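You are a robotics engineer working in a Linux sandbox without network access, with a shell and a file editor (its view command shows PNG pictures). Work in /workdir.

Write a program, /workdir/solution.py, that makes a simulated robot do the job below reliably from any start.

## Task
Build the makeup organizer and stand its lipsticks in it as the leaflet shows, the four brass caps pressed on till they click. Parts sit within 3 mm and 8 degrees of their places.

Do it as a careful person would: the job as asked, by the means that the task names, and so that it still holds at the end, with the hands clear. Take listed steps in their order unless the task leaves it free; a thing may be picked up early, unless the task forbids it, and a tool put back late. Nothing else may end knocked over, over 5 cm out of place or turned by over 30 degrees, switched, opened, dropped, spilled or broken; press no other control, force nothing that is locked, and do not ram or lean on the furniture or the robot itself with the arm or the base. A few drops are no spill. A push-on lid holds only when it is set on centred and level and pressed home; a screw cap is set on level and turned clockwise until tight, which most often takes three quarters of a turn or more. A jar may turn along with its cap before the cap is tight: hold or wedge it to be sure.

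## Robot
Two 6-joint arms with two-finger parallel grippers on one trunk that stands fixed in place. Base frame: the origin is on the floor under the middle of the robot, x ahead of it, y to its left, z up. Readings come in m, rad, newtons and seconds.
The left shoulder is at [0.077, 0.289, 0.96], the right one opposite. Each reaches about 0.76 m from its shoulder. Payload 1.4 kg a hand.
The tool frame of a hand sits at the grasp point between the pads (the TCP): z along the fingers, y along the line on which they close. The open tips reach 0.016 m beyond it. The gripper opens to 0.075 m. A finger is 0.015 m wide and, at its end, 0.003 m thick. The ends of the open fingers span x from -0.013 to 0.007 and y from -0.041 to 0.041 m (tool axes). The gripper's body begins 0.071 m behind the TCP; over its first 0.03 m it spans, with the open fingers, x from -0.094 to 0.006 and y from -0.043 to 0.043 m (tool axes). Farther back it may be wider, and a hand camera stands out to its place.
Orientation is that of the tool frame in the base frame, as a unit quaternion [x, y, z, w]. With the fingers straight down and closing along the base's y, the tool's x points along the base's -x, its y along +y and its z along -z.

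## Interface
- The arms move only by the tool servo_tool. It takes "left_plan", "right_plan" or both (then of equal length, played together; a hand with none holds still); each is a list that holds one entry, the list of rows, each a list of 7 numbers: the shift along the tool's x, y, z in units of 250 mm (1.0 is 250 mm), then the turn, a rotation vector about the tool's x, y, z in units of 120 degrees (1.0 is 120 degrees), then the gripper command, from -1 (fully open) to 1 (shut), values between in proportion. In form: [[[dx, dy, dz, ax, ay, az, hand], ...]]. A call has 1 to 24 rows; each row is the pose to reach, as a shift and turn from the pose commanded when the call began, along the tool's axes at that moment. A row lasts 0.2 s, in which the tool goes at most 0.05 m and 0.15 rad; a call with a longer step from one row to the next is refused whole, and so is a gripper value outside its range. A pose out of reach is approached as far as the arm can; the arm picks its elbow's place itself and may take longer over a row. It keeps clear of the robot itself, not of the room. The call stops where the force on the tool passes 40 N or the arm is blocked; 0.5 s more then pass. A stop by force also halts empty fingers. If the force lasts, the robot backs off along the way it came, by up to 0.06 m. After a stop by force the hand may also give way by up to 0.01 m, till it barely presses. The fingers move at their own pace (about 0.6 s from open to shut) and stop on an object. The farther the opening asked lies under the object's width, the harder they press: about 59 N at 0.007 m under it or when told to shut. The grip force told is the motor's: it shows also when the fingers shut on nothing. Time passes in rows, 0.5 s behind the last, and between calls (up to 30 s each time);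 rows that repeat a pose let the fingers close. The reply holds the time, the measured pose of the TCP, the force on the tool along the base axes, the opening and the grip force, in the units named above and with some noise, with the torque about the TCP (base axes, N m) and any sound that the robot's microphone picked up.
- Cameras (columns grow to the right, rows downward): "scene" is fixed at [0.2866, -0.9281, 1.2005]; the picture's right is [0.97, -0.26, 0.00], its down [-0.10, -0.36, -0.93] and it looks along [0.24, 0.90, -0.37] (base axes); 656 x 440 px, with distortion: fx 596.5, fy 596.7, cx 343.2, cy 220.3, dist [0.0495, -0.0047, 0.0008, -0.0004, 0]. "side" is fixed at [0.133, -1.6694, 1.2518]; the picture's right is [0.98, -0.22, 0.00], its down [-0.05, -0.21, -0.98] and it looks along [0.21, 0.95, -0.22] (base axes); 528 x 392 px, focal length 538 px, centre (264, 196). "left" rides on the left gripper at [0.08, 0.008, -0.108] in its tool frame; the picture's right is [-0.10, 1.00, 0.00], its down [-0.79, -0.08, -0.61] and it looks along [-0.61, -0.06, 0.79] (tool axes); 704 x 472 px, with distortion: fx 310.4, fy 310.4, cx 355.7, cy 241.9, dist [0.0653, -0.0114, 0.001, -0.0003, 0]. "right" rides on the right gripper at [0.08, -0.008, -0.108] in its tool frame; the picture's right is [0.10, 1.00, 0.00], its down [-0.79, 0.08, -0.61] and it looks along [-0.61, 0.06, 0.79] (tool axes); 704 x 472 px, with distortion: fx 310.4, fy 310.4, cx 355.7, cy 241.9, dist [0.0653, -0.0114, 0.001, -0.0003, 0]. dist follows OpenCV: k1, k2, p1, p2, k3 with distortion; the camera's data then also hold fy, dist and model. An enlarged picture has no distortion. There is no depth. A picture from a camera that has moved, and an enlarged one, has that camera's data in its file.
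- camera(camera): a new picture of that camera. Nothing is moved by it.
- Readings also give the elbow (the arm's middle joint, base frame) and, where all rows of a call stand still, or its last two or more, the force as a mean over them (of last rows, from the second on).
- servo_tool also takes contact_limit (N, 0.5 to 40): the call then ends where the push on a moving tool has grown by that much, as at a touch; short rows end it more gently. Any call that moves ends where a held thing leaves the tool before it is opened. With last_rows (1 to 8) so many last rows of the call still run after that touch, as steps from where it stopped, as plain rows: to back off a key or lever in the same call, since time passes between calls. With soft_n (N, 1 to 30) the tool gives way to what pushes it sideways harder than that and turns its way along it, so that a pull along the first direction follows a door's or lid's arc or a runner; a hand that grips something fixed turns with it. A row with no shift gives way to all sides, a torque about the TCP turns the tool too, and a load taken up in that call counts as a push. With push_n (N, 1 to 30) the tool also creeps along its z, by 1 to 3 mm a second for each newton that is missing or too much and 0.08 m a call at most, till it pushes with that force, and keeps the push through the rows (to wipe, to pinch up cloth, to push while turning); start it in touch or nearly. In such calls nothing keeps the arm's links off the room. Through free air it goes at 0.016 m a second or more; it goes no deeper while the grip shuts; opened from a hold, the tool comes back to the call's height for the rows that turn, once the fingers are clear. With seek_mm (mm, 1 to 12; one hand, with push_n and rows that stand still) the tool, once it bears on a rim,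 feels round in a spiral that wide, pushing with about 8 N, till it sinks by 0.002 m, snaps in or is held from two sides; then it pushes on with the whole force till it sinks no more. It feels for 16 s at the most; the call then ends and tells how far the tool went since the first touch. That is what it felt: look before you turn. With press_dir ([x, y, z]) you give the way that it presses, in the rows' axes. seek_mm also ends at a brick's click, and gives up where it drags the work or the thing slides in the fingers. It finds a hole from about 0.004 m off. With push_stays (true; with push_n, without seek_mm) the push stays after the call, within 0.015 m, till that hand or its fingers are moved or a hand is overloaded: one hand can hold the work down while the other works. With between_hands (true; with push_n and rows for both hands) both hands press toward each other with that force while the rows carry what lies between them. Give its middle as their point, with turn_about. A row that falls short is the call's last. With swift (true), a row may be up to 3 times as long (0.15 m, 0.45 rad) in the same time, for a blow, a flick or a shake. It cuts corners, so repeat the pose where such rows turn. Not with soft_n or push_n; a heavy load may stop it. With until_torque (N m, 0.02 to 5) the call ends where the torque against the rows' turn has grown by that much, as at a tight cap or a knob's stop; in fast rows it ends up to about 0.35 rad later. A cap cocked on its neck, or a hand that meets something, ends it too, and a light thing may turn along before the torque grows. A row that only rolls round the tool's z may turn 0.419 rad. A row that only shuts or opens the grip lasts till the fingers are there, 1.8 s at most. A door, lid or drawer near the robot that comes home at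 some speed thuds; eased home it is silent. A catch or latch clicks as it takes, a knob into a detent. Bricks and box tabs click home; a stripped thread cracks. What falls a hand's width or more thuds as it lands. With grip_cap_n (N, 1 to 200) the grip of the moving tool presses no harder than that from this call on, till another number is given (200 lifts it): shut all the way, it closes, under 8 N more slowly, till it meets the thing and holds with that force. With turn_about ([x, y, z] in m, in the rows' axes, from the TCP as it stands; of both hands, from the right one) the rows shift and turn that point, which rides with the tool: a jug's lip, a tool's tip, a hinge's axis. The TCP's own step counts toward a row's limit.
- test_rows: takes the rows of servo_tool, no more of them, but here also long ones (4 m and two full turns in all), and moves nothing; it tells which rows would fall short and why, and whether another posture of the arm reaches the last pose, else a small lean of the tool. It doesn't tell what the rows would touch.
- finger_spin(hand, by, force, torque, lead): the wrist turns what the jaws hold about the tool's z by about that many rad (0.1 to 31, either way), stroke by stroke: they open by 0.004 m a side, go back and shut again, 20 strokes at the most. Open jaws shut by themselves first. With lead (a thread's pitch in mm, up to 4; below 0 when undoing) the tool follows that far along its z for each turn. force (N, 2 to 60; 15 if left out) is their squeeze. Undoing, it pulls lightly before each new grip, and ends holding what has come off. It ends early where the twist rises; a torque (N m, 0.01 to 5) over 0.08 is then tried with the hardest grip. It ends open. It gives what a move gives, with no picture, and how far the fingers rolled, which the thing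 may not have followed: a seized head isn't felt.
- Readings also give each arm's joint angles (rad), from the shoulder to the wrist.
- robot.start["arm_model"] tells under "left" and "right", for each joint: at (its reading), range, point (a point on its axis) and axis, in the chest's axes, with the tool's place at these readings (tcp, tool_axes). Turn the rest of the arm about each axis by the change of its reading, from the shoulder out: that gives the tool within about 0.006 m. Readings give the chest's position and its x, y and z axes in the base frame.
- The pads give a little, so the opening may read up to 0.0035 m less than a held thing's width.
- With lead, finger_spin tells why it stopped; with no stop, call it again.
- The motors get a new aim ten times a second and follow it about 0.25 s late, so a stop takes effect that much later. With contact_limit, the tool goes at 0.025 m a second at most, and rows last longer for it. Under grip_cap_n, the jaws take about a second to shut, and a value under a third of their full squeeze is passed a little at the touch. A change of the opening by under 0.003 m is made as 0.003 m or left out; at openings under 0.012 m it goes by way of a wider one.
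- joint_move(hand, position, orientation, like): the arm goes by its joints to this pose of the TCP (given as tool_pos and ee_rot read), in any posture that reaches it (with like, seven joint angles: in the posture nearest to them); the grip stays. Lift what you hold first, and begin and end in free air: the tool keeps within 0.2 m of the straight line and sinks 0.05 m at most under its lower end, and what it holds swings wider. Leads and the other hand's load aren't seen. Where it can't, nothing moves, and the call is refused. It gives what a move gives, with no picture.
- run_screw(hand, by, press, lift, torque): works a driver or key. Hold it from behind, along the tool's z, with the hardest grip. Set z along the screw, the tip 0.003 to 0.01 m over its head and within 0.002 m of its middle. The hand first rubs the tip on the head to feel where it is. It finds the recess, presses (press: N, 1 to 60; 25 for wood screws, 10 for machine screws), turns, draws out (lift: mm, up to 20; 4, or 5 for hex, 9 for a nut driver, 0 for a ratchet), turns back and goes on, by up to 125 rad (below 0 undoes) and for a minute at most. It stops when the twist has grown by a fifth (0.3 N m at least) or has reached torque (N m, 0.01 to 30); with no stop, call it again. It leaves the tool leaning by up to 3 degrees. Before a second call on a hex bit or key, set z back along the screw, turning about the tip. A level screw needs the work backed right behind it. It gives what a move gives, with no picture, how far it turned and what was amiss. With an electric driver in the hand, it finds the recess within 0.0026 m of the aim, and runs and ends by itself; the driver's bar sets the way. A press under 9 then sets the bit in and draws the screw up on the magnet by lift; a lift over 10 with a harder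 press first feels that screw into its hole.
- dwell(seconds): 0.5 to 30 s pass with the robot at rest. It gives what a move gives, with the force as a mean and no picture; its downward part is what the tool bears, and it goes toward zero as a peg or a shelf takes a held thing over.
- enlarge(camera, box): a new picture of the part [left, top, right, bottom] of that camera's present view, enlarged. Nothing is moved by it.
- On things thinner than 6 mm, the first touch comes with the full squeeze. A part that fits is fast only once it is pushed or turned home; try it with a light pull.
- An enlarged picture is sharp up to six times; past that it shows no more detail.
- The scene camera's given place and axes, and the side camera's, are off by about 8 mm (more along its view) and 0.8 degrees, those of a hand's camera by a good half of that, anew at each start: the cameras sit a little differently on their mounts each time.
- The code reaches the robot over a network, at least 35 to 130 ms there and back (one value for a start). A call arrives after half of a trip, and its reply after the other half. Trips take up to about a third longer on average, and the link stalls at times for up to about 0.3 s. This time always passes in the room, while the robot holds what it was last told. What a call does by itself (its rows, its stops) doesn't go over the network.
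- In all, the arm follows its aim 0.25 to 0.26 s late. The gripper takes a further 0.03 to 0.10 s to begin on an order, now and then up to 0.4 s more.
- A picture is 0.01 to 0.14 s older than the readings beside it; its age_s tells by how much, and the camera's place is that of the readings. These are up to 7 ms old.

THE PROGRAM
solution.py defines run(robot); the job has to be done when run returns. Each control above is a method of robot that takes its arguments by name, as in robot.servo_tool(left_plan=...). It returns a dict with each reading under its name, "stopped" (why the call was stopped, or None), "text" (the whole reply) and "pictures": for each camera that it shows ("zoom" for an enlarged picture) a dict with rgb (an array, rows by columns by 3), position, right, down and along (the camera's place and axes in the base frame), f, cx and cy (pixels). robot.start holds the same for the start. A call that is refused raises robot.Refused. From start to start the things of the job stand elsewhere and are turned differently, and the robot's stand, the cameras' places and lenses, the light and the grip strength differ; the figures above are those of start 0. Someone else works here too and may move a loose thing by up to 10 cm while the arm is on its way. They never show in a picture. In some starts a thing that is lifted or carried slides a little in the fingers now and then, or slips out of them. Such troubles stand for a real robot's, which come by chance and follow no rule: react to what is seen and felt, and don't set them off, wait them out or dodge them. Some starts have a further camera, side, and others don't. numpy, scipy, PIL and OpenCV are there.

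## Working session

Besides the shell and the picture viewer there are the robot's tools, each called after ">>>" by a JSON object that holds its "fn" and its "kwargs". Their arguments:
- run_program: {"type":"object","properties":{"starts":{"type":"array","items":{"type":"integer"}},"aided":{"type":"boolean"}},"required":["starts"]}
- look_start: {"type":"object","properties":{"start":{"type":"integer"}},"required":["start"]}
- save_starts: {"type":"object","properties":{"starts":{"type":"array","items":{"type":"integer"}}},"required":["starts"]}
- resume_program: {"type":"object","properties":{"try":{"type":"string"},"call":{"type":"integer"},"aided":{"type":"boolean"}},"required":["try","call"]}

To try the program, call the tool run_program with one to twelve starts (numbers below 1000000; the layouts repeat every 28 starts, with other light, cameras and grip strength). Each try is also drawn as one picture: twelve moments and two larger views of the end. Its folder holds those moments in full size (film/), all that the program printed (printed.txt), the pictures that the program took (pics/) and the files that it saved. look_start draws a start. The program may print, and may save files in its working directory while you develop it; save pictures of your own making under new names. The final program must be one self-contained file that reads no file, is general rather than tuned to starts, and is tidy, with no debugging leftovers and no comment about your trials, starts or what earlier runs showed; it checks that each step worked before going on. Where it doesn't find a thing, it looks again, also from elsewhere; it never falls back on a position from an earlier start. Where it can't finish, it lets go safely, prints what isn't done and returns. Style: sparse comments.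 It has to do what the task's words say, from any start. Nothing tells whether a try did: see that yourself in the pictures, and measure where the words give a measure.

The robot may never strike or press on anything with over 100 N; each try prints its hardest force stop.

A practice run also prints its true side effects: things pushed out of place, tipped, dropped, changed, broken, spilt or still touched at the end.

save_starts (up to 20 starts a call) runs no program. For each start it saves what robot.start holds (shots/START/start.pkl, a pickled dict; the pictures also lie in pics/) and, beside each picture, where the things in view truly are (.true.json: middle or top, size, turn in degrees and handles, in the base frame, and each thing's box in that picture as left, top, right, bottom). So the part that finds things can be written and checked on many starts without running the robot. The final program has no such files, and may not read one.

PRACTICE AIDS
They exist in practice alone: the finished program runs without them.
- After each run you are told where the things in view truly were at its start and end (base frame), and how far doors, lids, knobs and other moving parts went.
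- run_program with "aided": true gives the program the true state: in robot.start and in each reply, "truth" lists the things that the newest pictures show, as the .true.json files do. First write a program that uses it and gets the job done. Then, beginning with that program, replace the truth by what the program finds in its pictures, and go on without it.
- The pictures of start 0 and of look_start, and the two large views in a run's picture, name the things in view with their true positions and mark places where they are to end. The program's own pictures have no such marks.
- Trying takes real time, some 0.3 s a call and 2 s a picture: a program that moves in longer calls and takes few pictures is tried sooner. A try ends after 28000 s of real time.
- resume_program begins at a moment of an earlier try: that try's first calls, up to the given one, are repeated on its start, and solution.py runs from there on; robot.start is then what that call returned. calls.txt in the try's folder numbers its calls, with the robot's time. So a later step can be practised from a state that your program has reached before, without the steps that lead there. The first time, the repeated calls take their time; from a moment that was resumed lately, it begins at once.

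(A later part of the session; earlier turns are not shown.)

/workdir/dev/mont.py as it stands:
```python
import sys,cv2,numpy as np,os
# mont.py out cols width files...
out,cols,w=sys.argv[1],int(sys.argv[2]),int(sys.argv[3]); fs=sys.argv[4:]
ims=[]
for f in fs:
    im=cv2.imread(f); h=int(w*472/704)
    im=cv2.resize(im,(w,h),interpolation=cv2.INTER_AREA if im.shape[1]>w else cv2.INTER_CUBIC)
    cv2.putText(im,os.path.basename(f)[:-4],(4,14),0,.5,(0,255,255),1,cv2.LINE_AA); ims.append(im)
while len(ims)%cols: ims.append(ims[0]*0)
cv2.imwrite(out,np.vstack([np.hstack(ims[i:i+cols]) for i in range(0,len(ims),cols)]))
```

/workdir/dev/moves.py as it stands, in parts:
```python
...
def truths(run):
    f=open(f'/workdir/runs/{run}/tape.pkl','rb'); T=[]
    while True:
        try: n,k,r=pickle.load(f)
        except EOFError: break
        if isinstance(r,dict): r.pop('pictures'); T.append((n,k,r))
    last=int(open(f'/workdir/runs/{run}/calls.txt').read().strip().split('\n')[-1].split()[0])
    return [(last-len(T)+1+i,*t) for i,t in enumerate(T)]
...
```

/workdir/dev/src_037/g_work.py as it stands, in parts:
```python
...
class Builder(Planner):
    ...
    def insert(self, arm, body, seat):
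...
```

```bash
cd /workdir; sed -n 228,405p runs/037_start211/log.txt | cut -c1-175
```

```text
  look left base 0.92/391 deck 0.88/254 wall 0.64/119 cap 0.82/16
  picture 164
  look left base 0.88/441 deck 0.78/269 wall 0.66/121 cap 0.82/12
  picture 166
took wall miss 1.1 gap 7.2 52.4
dragged base [-6.56 10.67  0.72  0.71 -0.53  3.51]
  look left base 0.82/520 deck 0.75/314 drawer 0.72/103 mirror r 0.61/56 wall 0.44/122 long div 0.85/40 mirror 0.65/105 cup 0.80/34 cap 0.72/24
  picture 175
  look scene base 0.18/315 deck 0.68/213 drawer 0.61/35 drawer 0.70/68 wall rac 0.62/155 mirror r 0.72/107 wall 0.12/42 wall 0.84/62 wall 0.79/82 short di 0.92/42 short di 0.8
  picture 176
now at [ 0.46 -0.03  0.75] -92.95554761420802
CHECKPOINT 176  cpu 121 rss 303
site: stay 23.8 best 23.8 ideal 23.8
plan wall right row 5 tilt 20 skew 0 0 cost 0.2 0.2 0.4 seat []
  look right base 0.12/185 wall rac 0.73/443 mirror r 0.72/37 wall 0.93/176 wall 0.74/131 short di 0.77/96 short di 0.81/118 long div 0.84/50 mirror 0.97/19 purple l 0.77/93 c
   refit base
  picture 179
  look right base 0.59/234 wall rac 0.73/471 mirror r 0.84/29 wall 0.83/204 wall 0.68/146 short di 0.80/104 short di 0.81/110 long div 0.86/54 purple l 0.81/84 cap 0.58/28 cap
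  picture 181
took wall miss 0.9 gap 7.2 52.0
   in hand [-0.54 -0.01 -0.12  0.01  0.02 -0.  ]
  look right base 0.62/252 wall rac 0.73/455 mirror r 0.41/30 wall 0.70/154 wall 0.79/141 short di 0.77/98 short di 0.89/116 long div 0.69/9 mirror 0.97/32 purple l 0.76/111 c
  picture 186
   in hand [-0.64 -0.3  -0.51 -0.23 -0.1   0.01]
  look right base 0.20/442 deck 0.72/210 drawer 0.71/25 wall rac 0.62/69 mirror r 0.66/117 wall 0.33/160 wall 0.55/150 long div 0.82/96 mirror 0.58/136 cup 0.16/27 cap 0.58/27
  picture 188
  look right base 0.23/420 deck 0.72/207 drawer 0.78/26 wall rac 0.58/71 mirror r 0.68/114 wall 0.32/165 wall 0.61/150 long div 0.80/96 mirror 0.61/137 cup 0.16/26 cap 0.64/28
  picture 189
  look scene base 0.35/284 deck 0.68/213 drawer 0.53/10 drawer 0.58/55 wall rac 0.66/220 mirror r 0.69/107 wall 0.52/13 wall 0.77/72 wall 0.84/80 short di 0.89/45 short di 0.8
  picture 190
  look side base 0.51/116 deck 0.49/54 drawer 0.60/38 drawer 0.54/47 wall rac 0.41/35 mirror r 0.49/26 wall 0.54/5 wall 0.73/30 wall 0.70/29 short di 0.88/12 short di 0.71/12 
  picture 191
  look right base 0.20/360 deck 0.57/33 wall 0.12/108 wall 0.55/196 mirror 0.84/31 cap 0.38/14
   refit base
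  picture 193
   watch [-1.26 -0.57 14.81 -2.82  0.42 -1.82] sd [0.12 0.17 0.17 0.1  0.08 0.09]
  look scene base 0.08/476 deck 0.86/46 drawer 0.35/57 wall 0.02/107 wall 0.74/278
  picture 194
   cross scene True
   scene [-1.31 -0.81 15.17 -2.86  0.44 -1.79] sd [0.12 0.14 0.12 0.08 0.08 0.08]
  look right base 0.57/288 deck 0.47/20 wall 0.16/81 wall 0.54/192 mirror 0.94/15
   refit deck
  picture 196
   watch [ 2.08 -6.13  9.16 -3.54 -0.33 -0.11] sd [0.12 0.17 0.17 0.1  0.08 0.08]
  look scene base 0.05/461 deck 0.81/41 drawer 0.34/43 wall 0.03/68 wall 0.82/286
  picture 197
   cross scene True
   scene [ 2.09 -6.39  9.25 -3.64 -0.38 -0.16] sd [0.11 0.12 0.11 0.08 0.07 0.08]
     drive [ 5.    0.    1.43  0.   -3.    0.  ] [ 4.1  -1.46  3.71 -0.46 -2.74  0.01]
     drive [ 5.  0.  0.  0. -3.  0.] [ 4.95  1.02  1.66  0.18 -2.94  0.1 ]
   passed 2 [ 4.95  1.02  1.66  0.18 -2.94  0.1 ]
     drive [-2.    1.02  0.66  0.   -3.    0.  ] [-6.18  1.14  3.03 -0.24 -2.14 -0.07]
   passed 0 [-6.18  1.14  3.03 -0.24 -2.14 -0.07]
     drive [-1.    1.14 -4.    0.   -1.3   0.  ] [-10.33   1.32  -0.05  -0.4    0.31  -0.54]
   passed 2 [-10.33   1.32  -0.05  -0.4    0.31  -0.54]
   passed 2 [-10.33   1.32  -0.05  -0.4    0.31  -0.54]
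   passed 2 [-10.33   1.32  -0.05  -0.4    0.31  -0.54]
  look right base 0.36/429 deck 0.74/222 drawer 0.66/20 wall rac 0.41/33 mirror r 0.69/98 wall 0.20/138 wall 0.21/171 long div 0.89/78 mirror 0.63/118 cup 0.19/27 cap 0.57/22
   faint base
  picture 208
  look right base 0.45/233 deck 0.61/249 drawer 0.67/94 drawer 0.69/129 wall 0.31/72 wall 0.13/81 red lips 0.60/27
   refit base
   refit wall
   refit wall
  picture 210
placed wall [-2.84 -0.23 -4.56 -5.75  2.81  6.3 ]
  look right base 0.51/413 deck 0.73/129 drawer 0.69/182 drawer 0.64/253 wall 0.45/95 wall 0.19/90 mirror 0.34/34 red lips 0.72/48 cap 0.40/28
   faint wall
   refit wall
   refit mirror
  picture 212
   inspected wall 1 False [ 0.3  -2.3  13.64 -2.77 -9.53  2.27] [1.06 0.75 1.55 0.66 0.56 0.52]
CHECKPOINT 212  cpu 146 rss 303
plan wall right row 4 tilt 10 skew 0 0 cost 0.2 0.2 0.4 seat []
  look right base 0.75/118 wall rac 0.77/533 mirror r 0.76/49 wall 0.92/149 short di 0.77/86 short di 0.81/95 long div 0.89/31 mirror 0.46/46 purple l 0.96/14 orange l 0.32/13
   refit mirror
  picture 214
  look right wall rac 0.78/526 mirror r 0.77/34 wall 0.84/199 short di 0.77/85 short di 0.83/103 long div 0.95/15 mirror 0.93/26 cap 0.55/13 cap 0.64/37 cap 0.80/28
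  picture 216
took wall miss 1.5 gap 7.2 52.1
   in hand [-1.11  0.02 -0.13 -0.   -0.15  0.  ]
  look right wall rac 0.73/533 mirror r 0.68/38 wall 0.82/134 short di 0.30/80 short di 0.39/89 long div 0.54/21 mirror 0.84/44 purple l 0.55/37 orange l 0.33/13 cap 0.51/34 c
   refit short divider
   refit short divider
  picture 224
   in hand [-0.76 -0.21 -0.49 -0.46 -0.06 -0.05]
  look right base 0.08/384 deck 0.78/38 wall rac 0.76/292 mirror r 0.58/120 wall 0.20/53 wall 0.14/232 wall 0.74/143 long div 0.75/112 mirror 0.76/80 purple l 0.75/50 cap 0.73
   refit wall
  picture 226
  look right base 0.08/359 deck 0.79/35 wall rac 0.78/301 mirror r 0.59/114 wall 0.15/51 wall 0.43/191 wall 0.75/138 long div 0.77/112 mirror 0.78/82 purple l 0.78/53 cap 0.83
   faint wall
  picture 227
  look scene base 0.37/230 deck 0.68/223 drawer 0.67/25 wall rac 0.67/286 mirror r 0.74/102 wall 0.29/6 wall 0.32/23 wall 0.80/69 short di 0.78/43 short di 0.80/46 long div 0.
  picture 228
  look side base 0.61/99 deck 0.54/29 drawer 0.65/40 drawer 0.56/50 wall rac 0.56/75 mirror r 0.49/26 wall 0.44/9 wall 0.43/9 wall 0.78/26 short di 0.81/15 short di 0.68/13 lo
  picture 229
  look right base 0.05/381 wall rac 0.64/165 mirror r 0.64/76 wall 0.28/135 wall 0.57/158 long div 0.69/13
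  picture 231
   watch [-1.15 -2.24 15.39 -2.51  0.36 -0.17] sd [0.19 0.2  0.35 0.13 0.1  0.09]
  look scene base 0.15/524 wall 0.03/55 wall 0.53/243
  picture 232
   cross scene True
   scene [-1.11 -2.89 16.19 -2.53  0.35 -0.16] sd [0.18 0.14 0.12 0.09 0.09 0.09]
     drive [ 5.    0.    2.88  0.   -3.    0.  ] [ 3.21 -0.34  4.71 -0.04 -2.79  0.15]
     drive [ 5.  0.  0.  0. -3.  0.] [ 5.76 -0.66  0.3  -0.05 -3.11 -0.01]
   passed 2 [ 5.76 -0.66  0.3  -0.05 -3.11 -0.01]
     drive [-2.   -0.66  0.    0.   -3.    0.  ] [-6.37 -0.94  2.7  -0.1  -2.08  0.07]
   passed 0 [-6.37 -0.94  2.7  -0.1  -2.08  0.07]
     drive [-1.   -0.94 -4.    0.   -1.3   0.  ] [-6.48 -1.37 -0.57 -0.53 -0.47 -0.33]
   passed 2 [-6.48 -1.37 -0.57 -0.53 -0.47 -0.33]
   passed 2 [-6.48 -1.37 -0.57 -0.53 -0.47 -0.33]
   passed 2 [-6.48 -1.37 -0.57 -0.53 -0.47 -0.33]
  look right base 0.18/307 deck 0.61/36 wall rac 0.78/301 mirror r 0.51/128 wall 0.18/42 wall 0.40/178 wall 0.75/162 long div 0.78/119 mirror 0.83/67 purple l 0.69/38 cap 0.76
   refit base
   refit wall
   refit wall
  picture 243
placed wall [-0.3   1.18  1.85  3.83 -0.29 -1.29]
  look right base 0.42/459 deck 0.75/53 drawer 0.67/156 drawer 0.69/192 wall rac 0.27/26 mirror r 0.59/159 wall 0.56/61 wall 0.10/79 wall 0.68/108 long div 0.75/114 mirror 0.7
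   faint base
   refit wall rack
   refit wall
  picture 245
   inspected wall 1 False [-1.68  4.33  2.42  2.11  4.28 -2.13] [0.58 0.67 0.94 0.46 0.38 0.3 ]
CHECKPOINT 245  cpu 160 rss 303
plan wall right row 4 tilt 10 skew 0 0 cost 0.2 0.2 0.4 seat []
  look right base 0.32/376 deck 0.67/44 wall rac 0.82/280 mirror r 0.60/114 wall 0.61/51 wall 0.38/132 wall 0.58/152 long div 0.79/112 mirror 0.83/55 purple l 0.82/33 cap 0.64
   refit wall
  picture 247
  look right base 0.22/370 deck 0.64/38 wall rac 0.85/250 mirror r 0.67/112 wall 0.69/36 wall 0.16/139 wall 0.55/174 long div 0.76/124 mirror 0.77/50 purple l 0.49/12 cap 0.70
   refit wall
  picture 249
took wall miss 0.9 gap 7.2 52.1
   in hand [-0.1   0.02 -0.46 -0.01 -0.05  0.  ]
  look right base 0.25/420 deck 0.68/41 wall rac 0.81/271 mirror r 0.65/121 wall 0.63/42 wall 0.21/109 wall 0.59/130 long div 0.79/118 mirror 0.74/73 purple l 0.72/16
   refit wall
  picture 254
   in hand [-2.54  0.09  0.36  0.28  1.42 -0.02]
  look right base 0.25/423 deck 0.75/39 wall rac 0.83/291 mirror r 0.63/116 wall 0.60/53 wall 0.24/130 wall 0.62/137 long div 0.81/114 mirror 0.73/79 purple l 0.81/35 cap 0.74
   refit wall
  picture 256
  look right base 0.24/433 deck 0.82/42 wall rac 0.85/289 mirror r 0.65/117 wall 0.60/50 wall 0.57/117 wall 0.64/133 long div 0.81/114 mirror 0.74/81 purple l 0.81/35 cap 0.75
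  picture 257
  look scene base 0.35/232 deck 0.68/223 drawer 0.68/22 wall rac 0.76/283 mirror r 0.73/105 wall 0.07/8 wall 0.28/19 wall 0.82/66 short di 0.95/44 short di 0.87/42 long div 0.
  picture 258
  look side base 0.57/98 deck 0.46/32 drawer 0.67/34 drawer 0.58/47 wall rac 0.55/77 mirror r 0.48/26 wall 0.61/9 wall 0.40/7 wall 0.83/27 short di 0.79/14 short di 0.67/12 lo
  picture 259
  look right base 0.16/408 wall rac 0.74/145 mirror r 0.63/57 wall 0.07/57 wall 0.56/164 long div 0.77/10
  picture 261
   watch [ 0.26 -5.1  15.25 -2.8  -0.09  0.04] sd [0.16 0.21 0.35 0.13 0.08 0.09]
  look side base 0.43/385 deck 0.58/56 drawer 0.72/152 drawer 0.64/194 wall rac 0.77/279 mirror r 0.85/65 wall 0.38/51 wall 0.16/48 wall 0.81/121 short di 0.93/47 short di 0.9
  picture 262
   cross side True
   scene [ 0.25 -5.27 15.32 -2.78 -0.08  0.06] sd [0.16 0.16 0.15 0.11 0.08 0.09]
     drive [ 5.    0.    3.35  0.   -3.    0.  ] [ 4.76 -0.18  4.33  0.   -2.96  0.07]
     drive [ 5.  0.  0.  0. -3.  0.] [ 4.98  0.22  0.06  0.05 -2.93 -0.06]
   passed 2 [ 4.98  0.22  0.06  0.05 -2.93 -0.06]
     drive [-2.    0.22  0.    0.   -3.    0.  ] [-7.07 -2.97  1.42 -0.18 -2.26  0.09]
   passed 0 [-7.07 -2.97  1.42 -0.18 -2.26  0.09]
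     drive [-1.   -2.97 -4.    0.   -1.3   0.  ] [-7.42 -3.89 -0.22 -0.43 -0.49 -0.  ]
   passed 2 [-7.42 -3.89 -0.22 -0.43 -0.49 -0.  ]
   passed 2 [-7.42 -3.89 -0.22 -0.43 -0.49 -0.  ]
     drive [-7.12 -2.97 -3.    0.    0.    0.  ] [-7.56 -3.93 -0.31  0.04 -0.06  0.18]
   passed 2 [-7.56 -3.93 -0.31  0.04 -0.06  0.18]
  look right base 0.34/375 deck 0.75/44 wall rac 0.86/278 mirror r 0.54/135 wall 0.46/47 wall 0.58/107 wall 0.75/145 long div 0.77/119 mirror 0.78/89 purple l 0.71/29 cap 0.53
   faint base
   faint wall
  picture 272
placed wall [-0.55  2.12  3.42  0.07 -0.92  0.2 ]
  look right base 0.46/477 deck 0.72/52 drawer 0.72/165 drawer 0.68/209 wall rac 0.85/20 mirror r 0.62/142 wall 0.57/67 wall 0.13/74 wall 0.82/93 long div 0.70/112 mirror 0.70
   faint base
   refit wall
  picture 274
   inspected wall 1 False [-2.7   6.09 -0.18  0.39  0.44  0.14] [0.39 0.47 0.74 0.32 0.25 0.23]
CHECKPOINT 274  cpu 177 rss 303
plan wall right row 5 tilt 20 skew 0 0 cost 0.2 0.2 0.4 seat []
  look right base 0.29/411 deck 0.60/43 wall rac 0.82/246 mirror r 0.70/122 wall 0.56/50 wall 0.48/97 wall 0.75/157 long div 0.77/115 mirror 0.69/97 purple l 0.71/28
   faint wall
```

View /workdir/runs/037_start211/film.png

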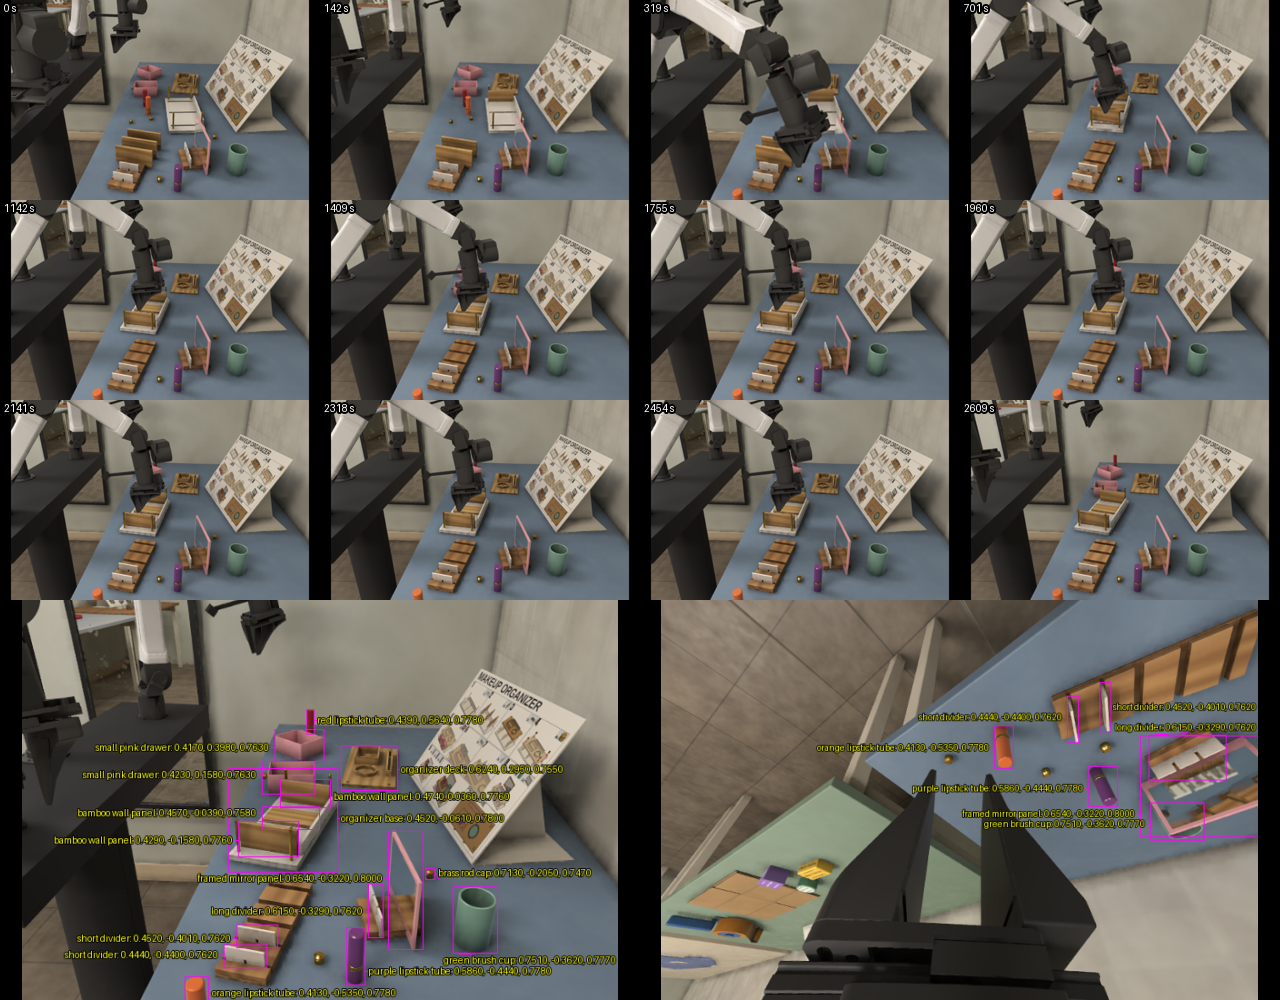

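```bash
cd /workdir; cat dev/ck.py | head -30; R=runs/037_start211; ls $R | head -20; python dev/mont.py /tmp/m.png 3 640 $R/o175.jpg $R/o176.jpg $R/o179.jpg $R/o188.jpg $R/o193.jpg $R/o194.jpg
```

```text
# offline access to checkpoints
exec(open('/workdir/dev/sim.py').read().split("if __name__")[0])
import glob,os
exec(open('/workdir/dev/hook.py').read().split('_look = Scene.look')[0].replace('def log(','def _unused(').replace('globals()','ns'))
class Recorder: pass
def opened(path):
    S=restore(path,None)
    class R: start=pickle.load(open('/workdir/shots/0/start.pkl','rb')); Refused=KeyError
    F=Builder(R); S.robot=R
    for k,v in F.__dict__.items(): S.__dict__.setdefault(k,v)
    for a,b in zip(S.arms+S.bodies,F.arms+F.bodies):
        for k,v in b.__dict__.items(): a.__dict__.setdefault(k,v)
    return S,F
def surveyed(s):
    run=[r for r in glob.glob(f'/workdir/runs/02[123]_start{s}')][0]
    S,F=opened(min(glob.glob(run+'/ck*.pkl'),key=lambda p:int(p.split('ck')[-1][:-4])))
    m=dict(zip(F.bodies,S.bodies)); S.seats={m[b]:x for b,x in F.seats.items()}
    for x in S.seats.values(): x.parent=m[x.parent]
    return S
def draw(S,name,extra=()):
    im=np.full((900,560,3),255,np.uint8); px=lambda P:np.c_[(P[:,0]-.1)*640,(.7-P[:,1])*640].astype(np.int32)
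    m=S.table_mask(); [cv2.circle(im,tuple(map(int,u)),2,(235,225,215),-1) for u in px(GRID[m])]
    for b in S.bodies:
        if b.known:
            H=cv2.convexHull(px(apply(b.pose(),b.shape.hull))); cv2.polylines(im,[H],True,(0,0,200) if b.shape is CAP else (0,0,0),1)
            if b.parent is None: cv2.putText(im,b.name[:6],tuple(map(int,H[:,0].mean(0))),0,.4,(200,0,0))
    for P in extra: cv2.polylines(im,[cv2.convexHull(px(P))],True,(0,160,0),1)
    cv2.imwrite(name,im)
exec('def reseat'+open('/workdir/dev/hook.py').read().split('def reseat')[1].split('def which')[0])
calls.txt
ck1000.pkl
ck113.pkl
ck139.pkl
ck162.pkl
ck177.pkl
ck213.pkl
ck23.pkl
ck246.pkl
ck275.pkl
ck306.pkl
ck334.pkl
ck365.pkl
ck393.pkl
ck428.pkl
ck480.pkl
ck496.pkl
ck509.pkl
ck522.pkl
ck535.pkl
```

View /tmp/m.png

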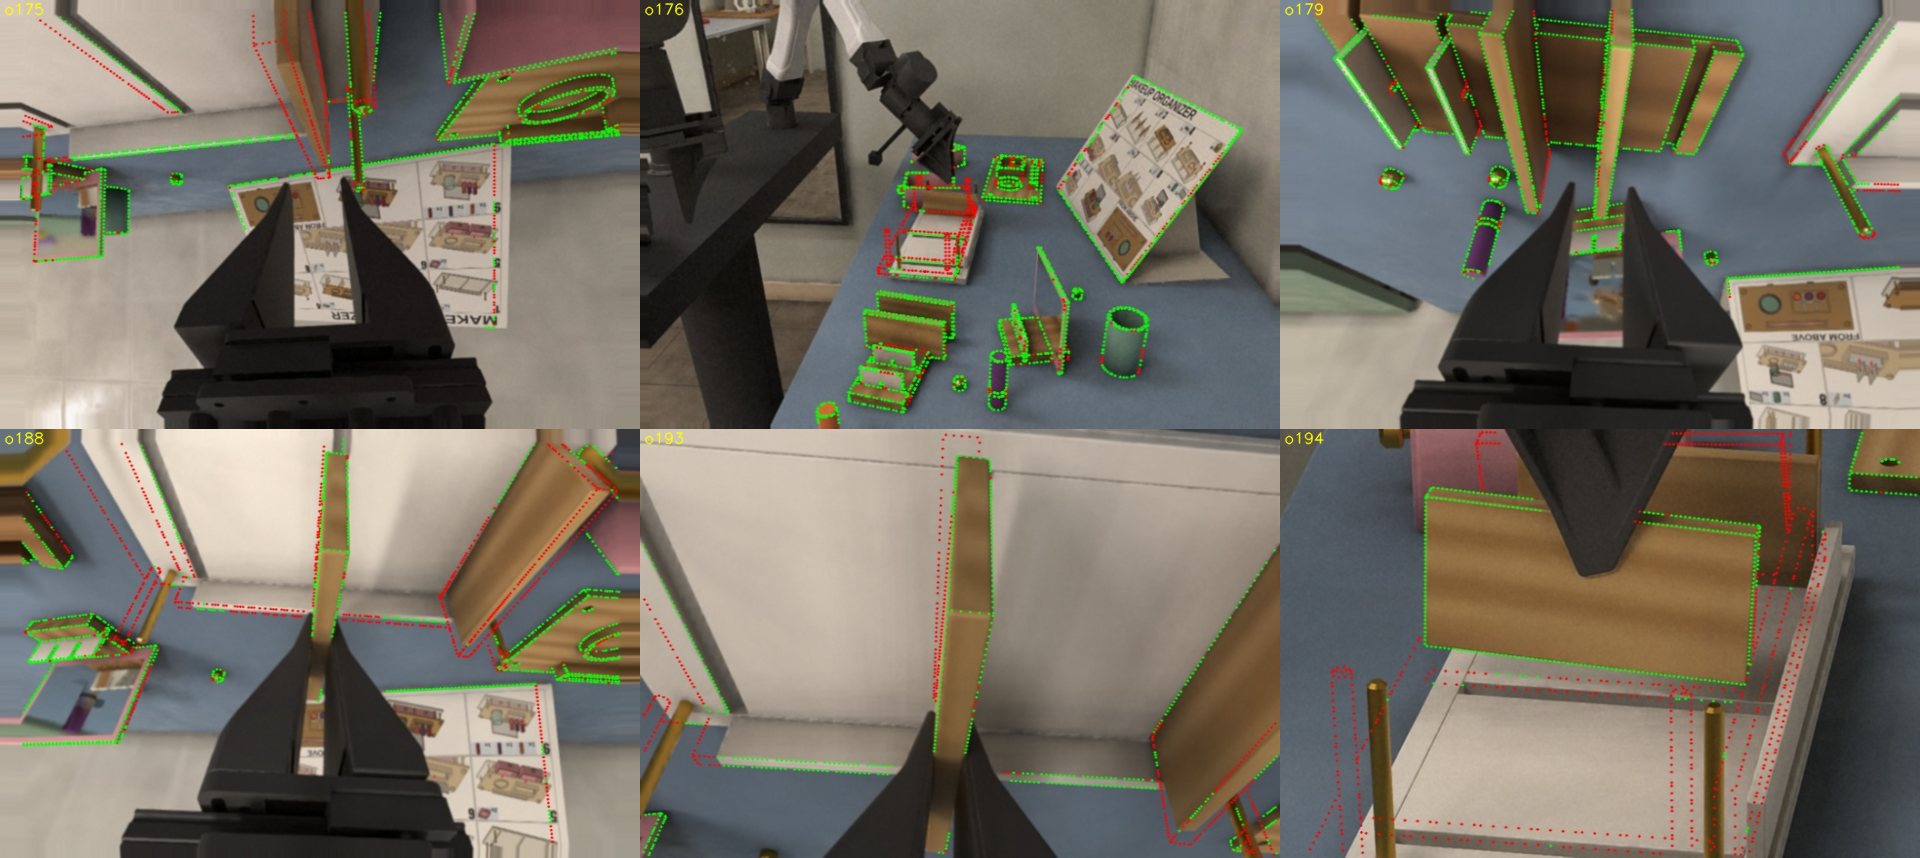

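```bash
cd /workdir; sed -n 730,880p runs/037_start205/log.txt | grep -v "drive\|picture" | cut -c1-230 | head -90; grep -n "^LOOSE" dev/src/*.py; cat dev/replay.py | head -30
```

```text
placed long divider [-0.13 -0.11  0.23  1.45  0.05  0.42]
CHECKPOINT 580  cpu 246 rss 273
plan short divider right row 6 tilt 28 skew 0 0 cost 0.3 0.8 1.1 seat []
  look right wall rac 0.42/556 mirror r 0.30/100 short di 0.04/74 short di 0.10/76 mirror 0.16/182 cup 0.68/64 orange l 0.47/131
   faint wall rack
   refit short divider
   faint orange lipstick
  look right wall rac 0.44/557 mirror r 0.22/101 short di 0.04/76 short di 0.90/76 mirror 0.17/183 cup 0.68/61 orange l 0.45/134
   faint wall rack
   faint orange lipstick
   blind short divider
  look right wall rac 0.39/531 mirror r 0.25/94 short di 0.04/83 short di 0.84/81 mirror 0.22/142 cup 0.88/15 orange l 0.46/105
   faint wall rack
   refit mirror
   faint orange lipstick
  look right wall rac 0.39/540 mirror r 0.30/84 short di 0.05/84 short di 0.83/79 mirror 0.51/141 cup 0.75/27 orange l 0.45/101
   faint wall rack
   faint orange lipstick
   blind short divider
took short divider miss 0.7 gap 0.0 43.5
TROUBLE the fingers missed the short divider 
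  look right base 0.77/197 deck 0.62/279 drawer 0.75/6 drawer 0.25/10 wall rac 0.41/394 mirror r 0.23/112 wall 0.84/7 wall 0.97/9 short di 0.02/71 short di 0.96/63 mirror 0.35/108 cup 0.69/38 red lips 0.82/96 purple l 0.57/17 cap 
   faint wall rack
   refit mirror rack
   refit mirror
  look right wall rac 0.55/380 mirror r 0.50/71 short di 0.05/64 short di 0.72/68 mirror 0.84/111 cup 0.46/65 orange l 0.65/95
   faint cup
  look right base 0.85/151 deck 0.84/86 drawer 0.07/9 wall rac 0.41/417 mirror r 0.49/93 wall 0.91/6 short di 0.15/72 short di 0.85/50 mirror 0.79/161 cup 0.81/24 orange l 0.64/101 cap 0.57/36
   faint wall rack
CHECKPOINT 597  cpu 264 rss 280
plan short divider right row 7 tilt 35 skew 0 0 cost 0.4 0.7 1.1 seat []
  look right wall rac 0.43/566 mirror r 0.57/117 short di 0.05/81 short di 0.87/76 mirror 0.58/156 cup 0.81/67 orange l 0.46/119
   faint wall rack
   faint orange lipstick
  look right wall rac 0.42/557 mirror r 0.58/116 short di 0.05/86 short di 0.90/73 mirror 0.58/155 cup 0.80/68 orange l 0.47/125
   faint wall rack
   faint orange lipstick
   blind short divider
  look right wall rac 0.39/534 mirror r 0.56/104 short di 0.05/80 short di 0.82/77 mirror 0.67/130 cup 0.79/38 orange l 0.45/92
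   faint wall rack
   missed short divider 2
   faint orange lipstick
  look right wall rac 0.40/530 mirror r 0.57/107 short di 0.04/82 short di 0.86/77 mirror 0.68/131 cup 0.79/36 orange l 0.43/95
   faint wall rack
   missed short divider 2
   faint orange lipstick
TROUBLE the short divider is not where it was 
  look right base 0.78/193 deck 0.63/270 drawer 0.96/6 drawer 0.34/9 wall rac 0.41/380 mirror r 0.65/124 wall 0.85/7 wall 0.97/6 short di 0.02/61 short di 0.96/62 mirror 0.73/115 cup 0.73/35 red lips 0.81/98 purple l 0.59/22 cap 0
   faint wall rack
  look right wall rac 0.54/373 mirror r 0.50/67 short di 0.06/64 short di 0.74/60 mirror 0.85/113 cup 0.46/75 orange l 0.65/102
   faint cup
  look right base 0.80/168 deck 0.85/86 drawer 0.06/7 wall rac 0.43/418 mirror r 0.52/100 wall 0.90/7 short di 0.13/76 short di 0.87/52 mirror 0.81/152 cup 0.72/19 orange l 0.64/105 cap 0.57/34
   faint wall rack
CHECKPOINT 609  cpu 279 rss 280
plan short divider right row 25 tilt 35 skew 0 0 cost 0.4 0.8 1.2 seat []
  look right wall rac 0.46/532 mirror r 0.58/135 short di 0.03/103 short di 0.89/99 mirror 0.59/135 cup 0.73/97
   faint wall rack
  look right wall rac 0.45/532 mirror r 0.59/135 short di 0.03/102 short di 0.91/93 mirror 0.59/136 cup 0.73/98 orange l 0.24/1
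   faint wall rack
   blind short divider
  look right wall rac 0.44/536 mirror r 0.59/115 short di 0.03/96 short di 0.84/97 mirror 0.73/128 cup 0.65/92
   faint wall rack
   missed short divider 2
  look right wall rac 0.43/536 mirror r 0.56/114 short di 0.03/95 short di 0.88/92 mirror 0.74/127 cup 0.63/89
   faint wall rack
   missed short divider 2
TROUBLE the short divider is not where it was 
  look right base 0.76/197 deck 0.64/269 drawer 0.98/5 drawer 0.39/11 wall rac 0.41/391 mirror r 0.63/116 wall 0.86/7 wall 0.98/9 short di 0.03/62 short di 0.96/62 mirror 0.72/105 cup 0.71/35 red lips 0.84/95 purple l 0.58/19 cap 
   faint wall rack
  look right wall rac 0.55/393 mirror r 0.54/69 short di 0.04/66 short di 0.74/64 mirror 0.83/112 cup 0.50/62 orange l 0.65/97
  look right base 0.82/135 deck 0.85/82 drawer 0.01/6 wall rac 0.43/408 mirror r 0.53/93 wall 0.90/6 short di 0.14/77 short di 0.86/50 mirror 0.81/155 cup 0.76/22 orange l 0.64/107 cap 0.58/33
   faint wall rack
CHECKPOINT 621  cpu 292 rss 280
plan short divider right row 7 tilt 35 skew 0 0 cost 0.4 0.8 1.2 seat []
  look right wall rac 0.49/480 mirror r 0.60/115 short di 0.04/80 short di 0.92/67 mirror 0.64/106 cup 0.69/91 orange l 0.55/190
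   faint wall rack
  look right wall rac 0.48/437 mirror r 0.57/101 short di 0.04/71 short di 0.73/69 mirror 0.66/103 cup 0.69/81 orange l 0.52/186
   faint wall rack
   missed short divider 2
took short divider miss 1.0 gap 1.9 57.4
   in hand [-1.12 -0.   -0.05  0.   -0.04 -0.  ]
  look right wall rac 0.44/481 mirror r 0.59/116 short di 0.03/77 short di 0.77/67 mirror 0.71/100 cup 0.75/85 orange l 0.57/182
   faint wall rack
   in hand [-1.17 -0.16 -1.05 -0.34  0.87  0.02]
  look right deck 0.80/516 short di 0.77/68 long div 0.70/160 mirror 0.90/50 purple l 0.71/30 cap 0.75/40 cap 0.68/36
  look right deck 0.74/392 short di 0.75/129 long div 0.73/246 cap 0.63/78
   watch [ 1.01 -0.32 39.29 -0.58  0.08 -0.13] sd [0.06 0.5  0.51 0.56 0.13 0.1 ]
  look scene base 0.59/46 deck 0.85/415 drawer 0.04/13 drawer 0.04/3 wall 0.74/3 wall 0.96/11 short di 0.79/180 long div 0.70/223 mirror 0.78/48 cap 0.79/17 cap 0.65/68
   cross scene True
   scene [ 1.05 -1.85 38.53 -0.63  0.16 -0.31] sd [0.05 0.08 0.08 0.13 0.1  0.08]
dev/src/d_arm.py:13:LOOSE = (8, 8, 0, 0, 0, 8)
# replay(run, ck, upto): state after checkpoint ck, fed with the tape; the program's calls are matched loosely
import sys,pickle,os
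os.makedirs('/tmp/rp',exist_ok=True); os.chdir('/tmp/rp')
import glob
src=''.join(open(f).read() for f in sorted(glob.glob('/workdir/dev/src/*.py')))+open('/workdir/dev/hook.py').read()
exec(compile(src,'all','exec'))
def log(*a):
    if VERB[0]: print(*[str(x)[:230] for x in a])
VERB=[True]
class Halt(Exception): pass
def read_tape(run):
    f=open(f'/workdir/runs/{run}/tape.pkl','rb')
    while True:
        try: yield pickle.load(f)
        except EOFError: return
def decode(r):
    r=dict(r); r['pictures']={c:{**p,'rgb':cv2.imdecode(p['rgb'],1)} for c,p in r['pictures'].items()}; return r
class Player(Recorder):
    Refused=type('R',(Exception,),{})
    def __init__(s,run,n,upto):
        last=int(open(f'/workdir/runs/{run}/calls.txt').read().split('\n')[-1].split()[0] or 0) if False else int(open(f'/workdir/runs/{run}/calls.txt').read().strip().split('\n')[-1].split()[0])
        T=[t for t in read_tape(run) if not isinstance(t[2],str)]
        s.start=decode(T[0][2]); s.T=T[1:]; s.off=last-len(s.T); s.n,s.upto,s.last=n,upto,None
    def __getattr__(s,name):
        def call(**kw):
            pic=name in('camera','enlarge')
            while True:
                nm,k,r=s.T[s.n-s.off]
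                if (nm in('camera','enlarge'))==pic: break
                if not pic: return s.last
```

```bash
cd /workdir; sed -n 1,60p dev/moves.py; python - <<'E'
import sys; sys.path.insert(0,'dev'); from moves import truths
import numpy as np
last={}
for i,n,k,r in truths('037_start205'):
    v=[(np.round(t['centre'],3).tolist(),round(t['yaw'])) for t in r.get('truth',[]) if 'short' in t['name']]
    if len(v)==2 and v!=last.get('v'):
        if 'v' not in last or abs(np.array([a[0] for a in v])-[a[0] for a in last['v']]).max()>.003: print(i,n,v); last['v']=v
E
```

```text
# prints how the true poses changed over a run: moves.py run [from to] [name]
import sys,pickle,numpy as np
def truths(run):
    f=open(f'/workdir/runs/{run}/tape.pkl','rb'); T=[]
    while True:
        try: n,k,r=pickle.load(f)
        except EOFError: break
        if isinstance(r,dict): r.pop('pictures'); T.append((n,k,r))
    last=int(open(f'/workdir/runs/{run}/calls.txt').read().strip().split('\n')[-1].split()[0])
    return [(last-len(T)+1+i,*t) for i,t in enumerate(T)]
if __name__=='__main__':
    run=sys.argv[1]; a,b=(int(sys.argv[2]),int(sys.argv[3])) if len(sys.argv)>3 else (0,9999); name=sys.argv[4] if len(sys.argv)>4 else ''
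    known={}
    for i,n,k,r in truths(run):
        out=[]
        for t in r.get('truth',[]):
            L=known.setdefault(t['name'],[]); v=np.r_[t['centre'],t['yaw'],t['tilt']]
            if not any(abs(v-u)[:3].max()<.0015 and abs(v-u)[3:].max()<2 for u in L):
                L.append(v)
                if name in t['name']: out.append('%s %d %d %d y%d t%d'%(t['name'].replace('bamboo ','').replace('organizer ','').replace('small pink ','')[:12],*(v[:3]*1000),*v[3:]))
        if out and a<=i<=b and i: print(i,' | '.join(out))
0 start [([0.512, -0.334, 0.762], -99), ([0.506, -0.373, 0.762], -99)]
389 servo_tool [([0.505, -0.356, 0.762], -102), ([0.496, -0.396, 0.762], -102)]
559 servo_tool [([0.486, -0.404, 0.762], -108), ([0.473, -0.443, 0.762], -108)]
629 servo_tool [([0.484, -0.409, 0.791], -108), ([0.473, -0.443, 0.762], -108)]
631 servo_tool [([0.555, -0.059, 0.905], -27), ([0.473, -0.443, 0.762], -108)]
632 servo_tool [([0.554, -0.057, 0.88], -26), ([0.473, -0.443, 0.762], -108)]
634 servo_tool [([0.555, -0.056, 0.867], -26), ([0.473, -0.443, 0.762], -108)]
640 servo_tool [([0.554, -0.058, 0.859], -26), ([0.473, -0.443, 0.762], -108)]
641 servo_tool [([0.554, -0.059, 0.851], -26), ([0.473, -0.443, 0.762], -108)]
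642 servo_tool [([0.555, -0.058, 0.846], -26), ([0.473, -0.443, 0.762], -108)]
643 servo_tool [([0.555, -0.058, 0.839], -26), ([0.473, -0.443, 0.762], -108)]
644 servo_tool [([0.555, -0.058, 0.831], -26), ([0.473, -0.443, 0.762], -108)]
825 servo_tool [([0.556, -0.058, 0.829], -26), ([0.471, -0.448, 0.762], -109)]
1007 servo_tool [([0.553, -0.057, 0.829], -17), ([0.471, -0.448, 0.762], -109)]
1316 servo_tool [([0.555, -0.058, 0.873], -18), ([0.471, -0.448, 0.762], -109)]
1318 servo_tool [([0.552, -0.058, 0.876], -27), ([0.471, -0.448, 0.762], -109)]
1320 servo_tool [([0.552, -0.057, 0.871], -28), ([0.471, -0.448, 0.762], -109)]
1324 servo_tool [([0.552, -0.053, 0.867], -26), ([0.471, -0.448, 0.762], -109)]
1327 servo_tool [([0.554, -0.055, 0.857], -26), ([0.471, -0.448, 0.762], -109)]
1328 servo_tool [([0.554, -0.056, 0.851], -25), ([0.471, -0.448, 0.762], -109)]
1329 servo_tool [([0.557, -0.053, 0.85], -26), ([0.471, -0.448, 0.762], -109)]
1334 servo_tool [([0.554, -0.055, 0.85], -26), ([0.471, -0.448, 0.762], -109)]
1341 servo_tool [([0.549, -0.057, 0.846], -25), ([0.471, -0.448, 0.762], -109)]
1342 servo_tool [([0.552, -0.056, 0.846], -25), ([0.471, -0.448, 0.762], -109)]
1349 servo_tool [([0.549, -0.057, 0.846], -25), ([0.471, -0.448, 0.762], -109)]
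1350 servo_tool [([0.553, -0.057, 0.846], -26), ([0.471, -0.448, 0.762], -109)]
1355 servo_tool [([0.55, -0.057, 0.846], -26), ([0.471, -0.448, 0.762], -109)]
1357 servo_tool [([0.547, -0.055, 0.846], -25), ([0.471, -0.448, 0.762], -109)]
1359 servo_tool [([0.55, -0.055, 0.846], -25), ([0.471, -0.448, 0.762], -109)]
1361 servo_tool [([0.552, -0.058, 0.846], -25), ([0.471, -0.448, 0.762], -109)]
1370 servo_tool [([0.553, -0.054, 0.868], -26), ([0.471, -0.448, 0.762], -109)]
1377 servo_tool [([0.554, -0.056, 0.871], -25), ([0.471, -0.448, 0.762], -109)]
1382 servo_tool [([0.552, -0.061, 0.865], -26), ([0.471, -0.448, 0.762], -109)]
1384 servo_tool [([0.552, -0.06, 0.856], -25), ([0.471, -0.448, 0.762], -109)]
1385 servo_tool [([0.555, -0.058, 0.851], -26), ([0.471, -0.448, 0.762], -109)]
1386 servo_tool [([0.555, -0.059, 0.844], -25), ([0.471, -0.448, 0.762], -109)]
1387 servo_tool [([0.554, -0.058, 0.836], -26), ([0.471, -0.448, 0.762], -109)]
1388 servo_tool [([0.555, -0.058, 0.829], -26), ([0.471, -0.448, 0.762], -109)]
```

```bash
cd /workdir; grep -n "took\|placed\|TROUBLE\|dragged\|now at\|^plan\|^rack\|^site\|CHECK" runs/037_start205/log.txt | cut -c1-130 | sed -n 30,125p; python dev/moves.py 037_start205 330 600 mirror | cut -c1-100 | head -30
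```

```text
304:placed wall [-0.25 -0.17 -0.16 -0.17 -0.31  0.32]
305:CHECKPOINT 208  cpu 142 rss 273
306:plan wall right row 5 tilt 20 skew 0 0 cost 0.2 0.2 0.4 seat []
311:took wall miss 0.6 gap 7.0 56.6
349:placed wall [ 0.11 -0.53 -0.29 -0.23 -0.13 -0.17]
350:CHECKPOINT 246  cpu 146 rss 273
351:plan deck left row 20 tilt 51 skew 0 0 cost 0.6 0.8 5.9 park [0.63 0.53] 150 []
356:took deck miss 0.8 gap 6.7 56.9
367:placed deck [-0.26 -0.17 -0.01  0.1  -0.03  0.25]
368:CHECKPOINT 267  cpu 149 rss 273
369:plan deck left row 48 tilt 54 skew 0 0 cost 1.2 0.8 2.0 seat []
374:took deck miss 1.4 gap 3.7 56.7
399:placed deck [-0.42 -0.14  0.   -0.21  0.01 -0.1 ]
400:CHECKPOINT 292  cpu 155 rss 273
401:plan cap left row 5 tilt 20 skew 0 0 cost 0.4 0.5 0.9 seat []
408:took cap miss 0.8 gap 13.3 56.9
435:placed cap [ 0.03 -0.02 -0.    0.   -0.01  0.  ]
436:CHECKPOINT 321  cpu 163 rss 273
437:plan cap left row 5 tilt 20 skew 0 0 cost 0.4 0.5 0.9 seat []
442:took cap miss 0.5 gap 13.3 57.1
462:placed cap [ 0.01  0.03  0.02  0.    0.   -0.  ]
463:CHECKPOINT 346  cpu 169 rss 273
464:plan cap right row 7 tilt 35 skew 0 0 cost 0.6 0.7 1.3 seat []
469:took cap miss 1.0 gap 13.3 57.4
488:placed cap [-0.07 -0.1   0.01 -0.02  0.01  0.  ]
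489:CHECKPOINT 374  cpu 176 rss 273
490:rack for cap now inf best 4.3 tried 1 of 311/560 right [10.22 -1.68 88.  ] skew 40 []
495:took mirror miss 1.7 gap 4.4 56.8
496:dragged mirror rack [-8.61  1.4  -0.22  0.25  0.94  0.3 ]
504:now at [ 0.64 -0.22  0.74] 98.80116838643899
505:CHECKPOINT 398  cpu 182 rss 273
506:plan cap right row 10 tilt 51 skew 0 0 cost 1.9 1.0 2.9 seat []
513:took cap miss 0.8 gap 12.9 56.9
543:placed cap [-0.02  0.    0.01 -0.01  0.02  0.  ]
544:CHECKPOINT 430  cpu 190 rss 273
545:plan drawer left row 39 tilt 20 skew 0 0 cost 0.3 0.3 0.7 seat []
550:TROUBLE the drawer is not where it was 
559:CHECKPOINT 438  cpu 193 rss 273
567:CHECKPOINT 442  cpu 195 rss 273
568:plan drawer left row 105 tilt 28 skew 0 0 cost 0.5 0.4 0.9 seat []
574:took drawer miss 0.9 gap 2.2 56.7
609:placed drawer [-0.69 -1.38 58.59 -1.35 -0.82 -0.56]
610:CHECKPOINT 477  cpu 204 rss 273
626:CHECKPOINT 488  cpu 210 rss 273
627:plan drawer left row 40 tilt 28 skew 0 0 cost 1.2 0.8 2.0 seat []
632:took drawer miss 0.5 gap 2.2 57.2
675:placed drawer [-2.37 -0.27 54.06  0.38  0.65 -0.26]
676:CHECKPOINT 532  cpu 218 rss 273
692:CHECKPOINT 548  cpu 226 rss 273
693:plan long divider right row 48 tilt 57 skew 48 3 cost 11.4 1.3 12.7 seat []
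698:took long divider miss 3.1 gap 1.9 56.9
730:placed long divider [-0.13 -0.11  0.23  1.45  0.05  0.42]
731:CHECKPOINT 580  cpu 246 rss 273
732:plan short divider right row 6 tilt 28 skew 0 0 cost 0.3 0.8 1.1 seat []
753:took short divider miss 0.7 gap 0.0 43.5
754:TROUBLE the fingers missed the short divider 
766:CHECKPOINT 597  cpu 264 rss 280
767:plan short divider right row 7 tilt 35 skew 0 0 cost 0.4 0.7 1.1 seat []
787:TROUBLE the short divider is not where it was 
797:CHECKPOINT 609  cpu 279 rss 280
798:plan short divider right row 25 tilt 35 skew 0 0 cost 0.4 0.8 1.2 seat []
814:TROUBLE the short divider is not where it was 
823:CHECKPOINT 621  cpu 292 rss 280
824:plan short divider right row 7 tilt 35 skew 0 0 cost 0.4 0.8 1.2 seat []
832:took short divider miss 1.0 gap 1.9 57.4
858:placed short divider [-0.47 -0.17  0.27  0.11 -0.66  0.01]
859:CHECKPOINT 649  cpu 302 rss 280
860:plan short divider right row 24 tilt 28 skew 0 0 cost 0.3 1.1 1.3 seat []
875:took short divider miss 0.9 gap 0.0 43.1
876:TROUBLE the fingers missed the short divider 
886:CHECKPOINT 665  cpu 314 rss 280
887:plan short divider right row 26 tilt 42 skew 0 0 cost 0.5 0.8 1.3 seat []
903:TROUBLE the short divider is not where it was 
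913:CHECKPOINT 677  cpu 326 rss 280
914:plan short divider right row 8 tilt 42 skew 0 0 cost 0.6 0.8 1.3 seat []
925:TROUBLE the short divider is not where it was 
934:CHECKPOINT 686  cpu 336 rss 280
935:plan short divider right row 9 tilt 47 skew 0 0 cost 0.8 0.8 1.5 seat []
945:TROUBLE the short divider is not where it was 
955:CHECKPOINT 695  cpu 346 rss 280
956:plan short divider right row 27 tilt 47 skew 0 0 cost 0.6 0.9 1.6 seat []
965:TROUBLE the short divider is not where it was 
975:CHECKPOINT 704  cpu 354 rss 280
976:plan short divider right row 5 tilt 20 skew 0 0 cost 0.2 1.4 1.6 seat []
995:TROUBLE the short divider has moved 
1002:CHECKPOINT 716  cpu 367 rss 280
1003:plan short divider right row 10 tilt 51 skew 0 0 cost 1.0 0.8 1.8 seat []
1010:TROUBLE the short divider is not where it was 
1017:CHECKPOINT 725  cpu 373 rss 280
1018:plan short divider right row 11 tilt 54 skew 0 0 cost 1.2 0.9 2.1 seat []
1025:TROUBLE the short divider is not where it was 
1032:CHECKPOINT 734  cpu 378 rss 280
1033:plan short divider right row 12 tilt 57 skew 0 0 cost 1.4 1.0 2.4 seat []
1040:TROUBLE the short divider is not where it was 
1047:CHECKPOINT 743  cpu 384 rss 280
1048:plan short divider right row 13 tilt 61 skew 0 0 cost 1.9 1.1 2.9 seat []
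387 framed mirro 637 -217 800 y-41 t11
388 framed mirro 634 -212 800 y-15 t11
389 framed mirro 633 -213 800 y7 t12
390 framed mirro 630 -186 800 y8 t10
391 framed mirro 628 -171 800 y8 t8
393 framed mirro 627 -169 800 y8 t10
473 framed mirro 625 -170 800 y8 t10
559 framed mirro 617 -196 800 y58 t10
562 framed mirro 613 -198 800 y60 t10
563 framed mirro 611 -199 800 y61 t10
567 framed mirro 609 -200 800 y62 t10
569 framed mirro 607 -201 800 y63 t10
573 framed mirro 605 -203 800 y64 t10
577 framed mirro 603 -204 800 y65 t10
579 framed mirro 601 -206 800 y66 t10
581 framed mirro 599 -209 800 y67 t10
```

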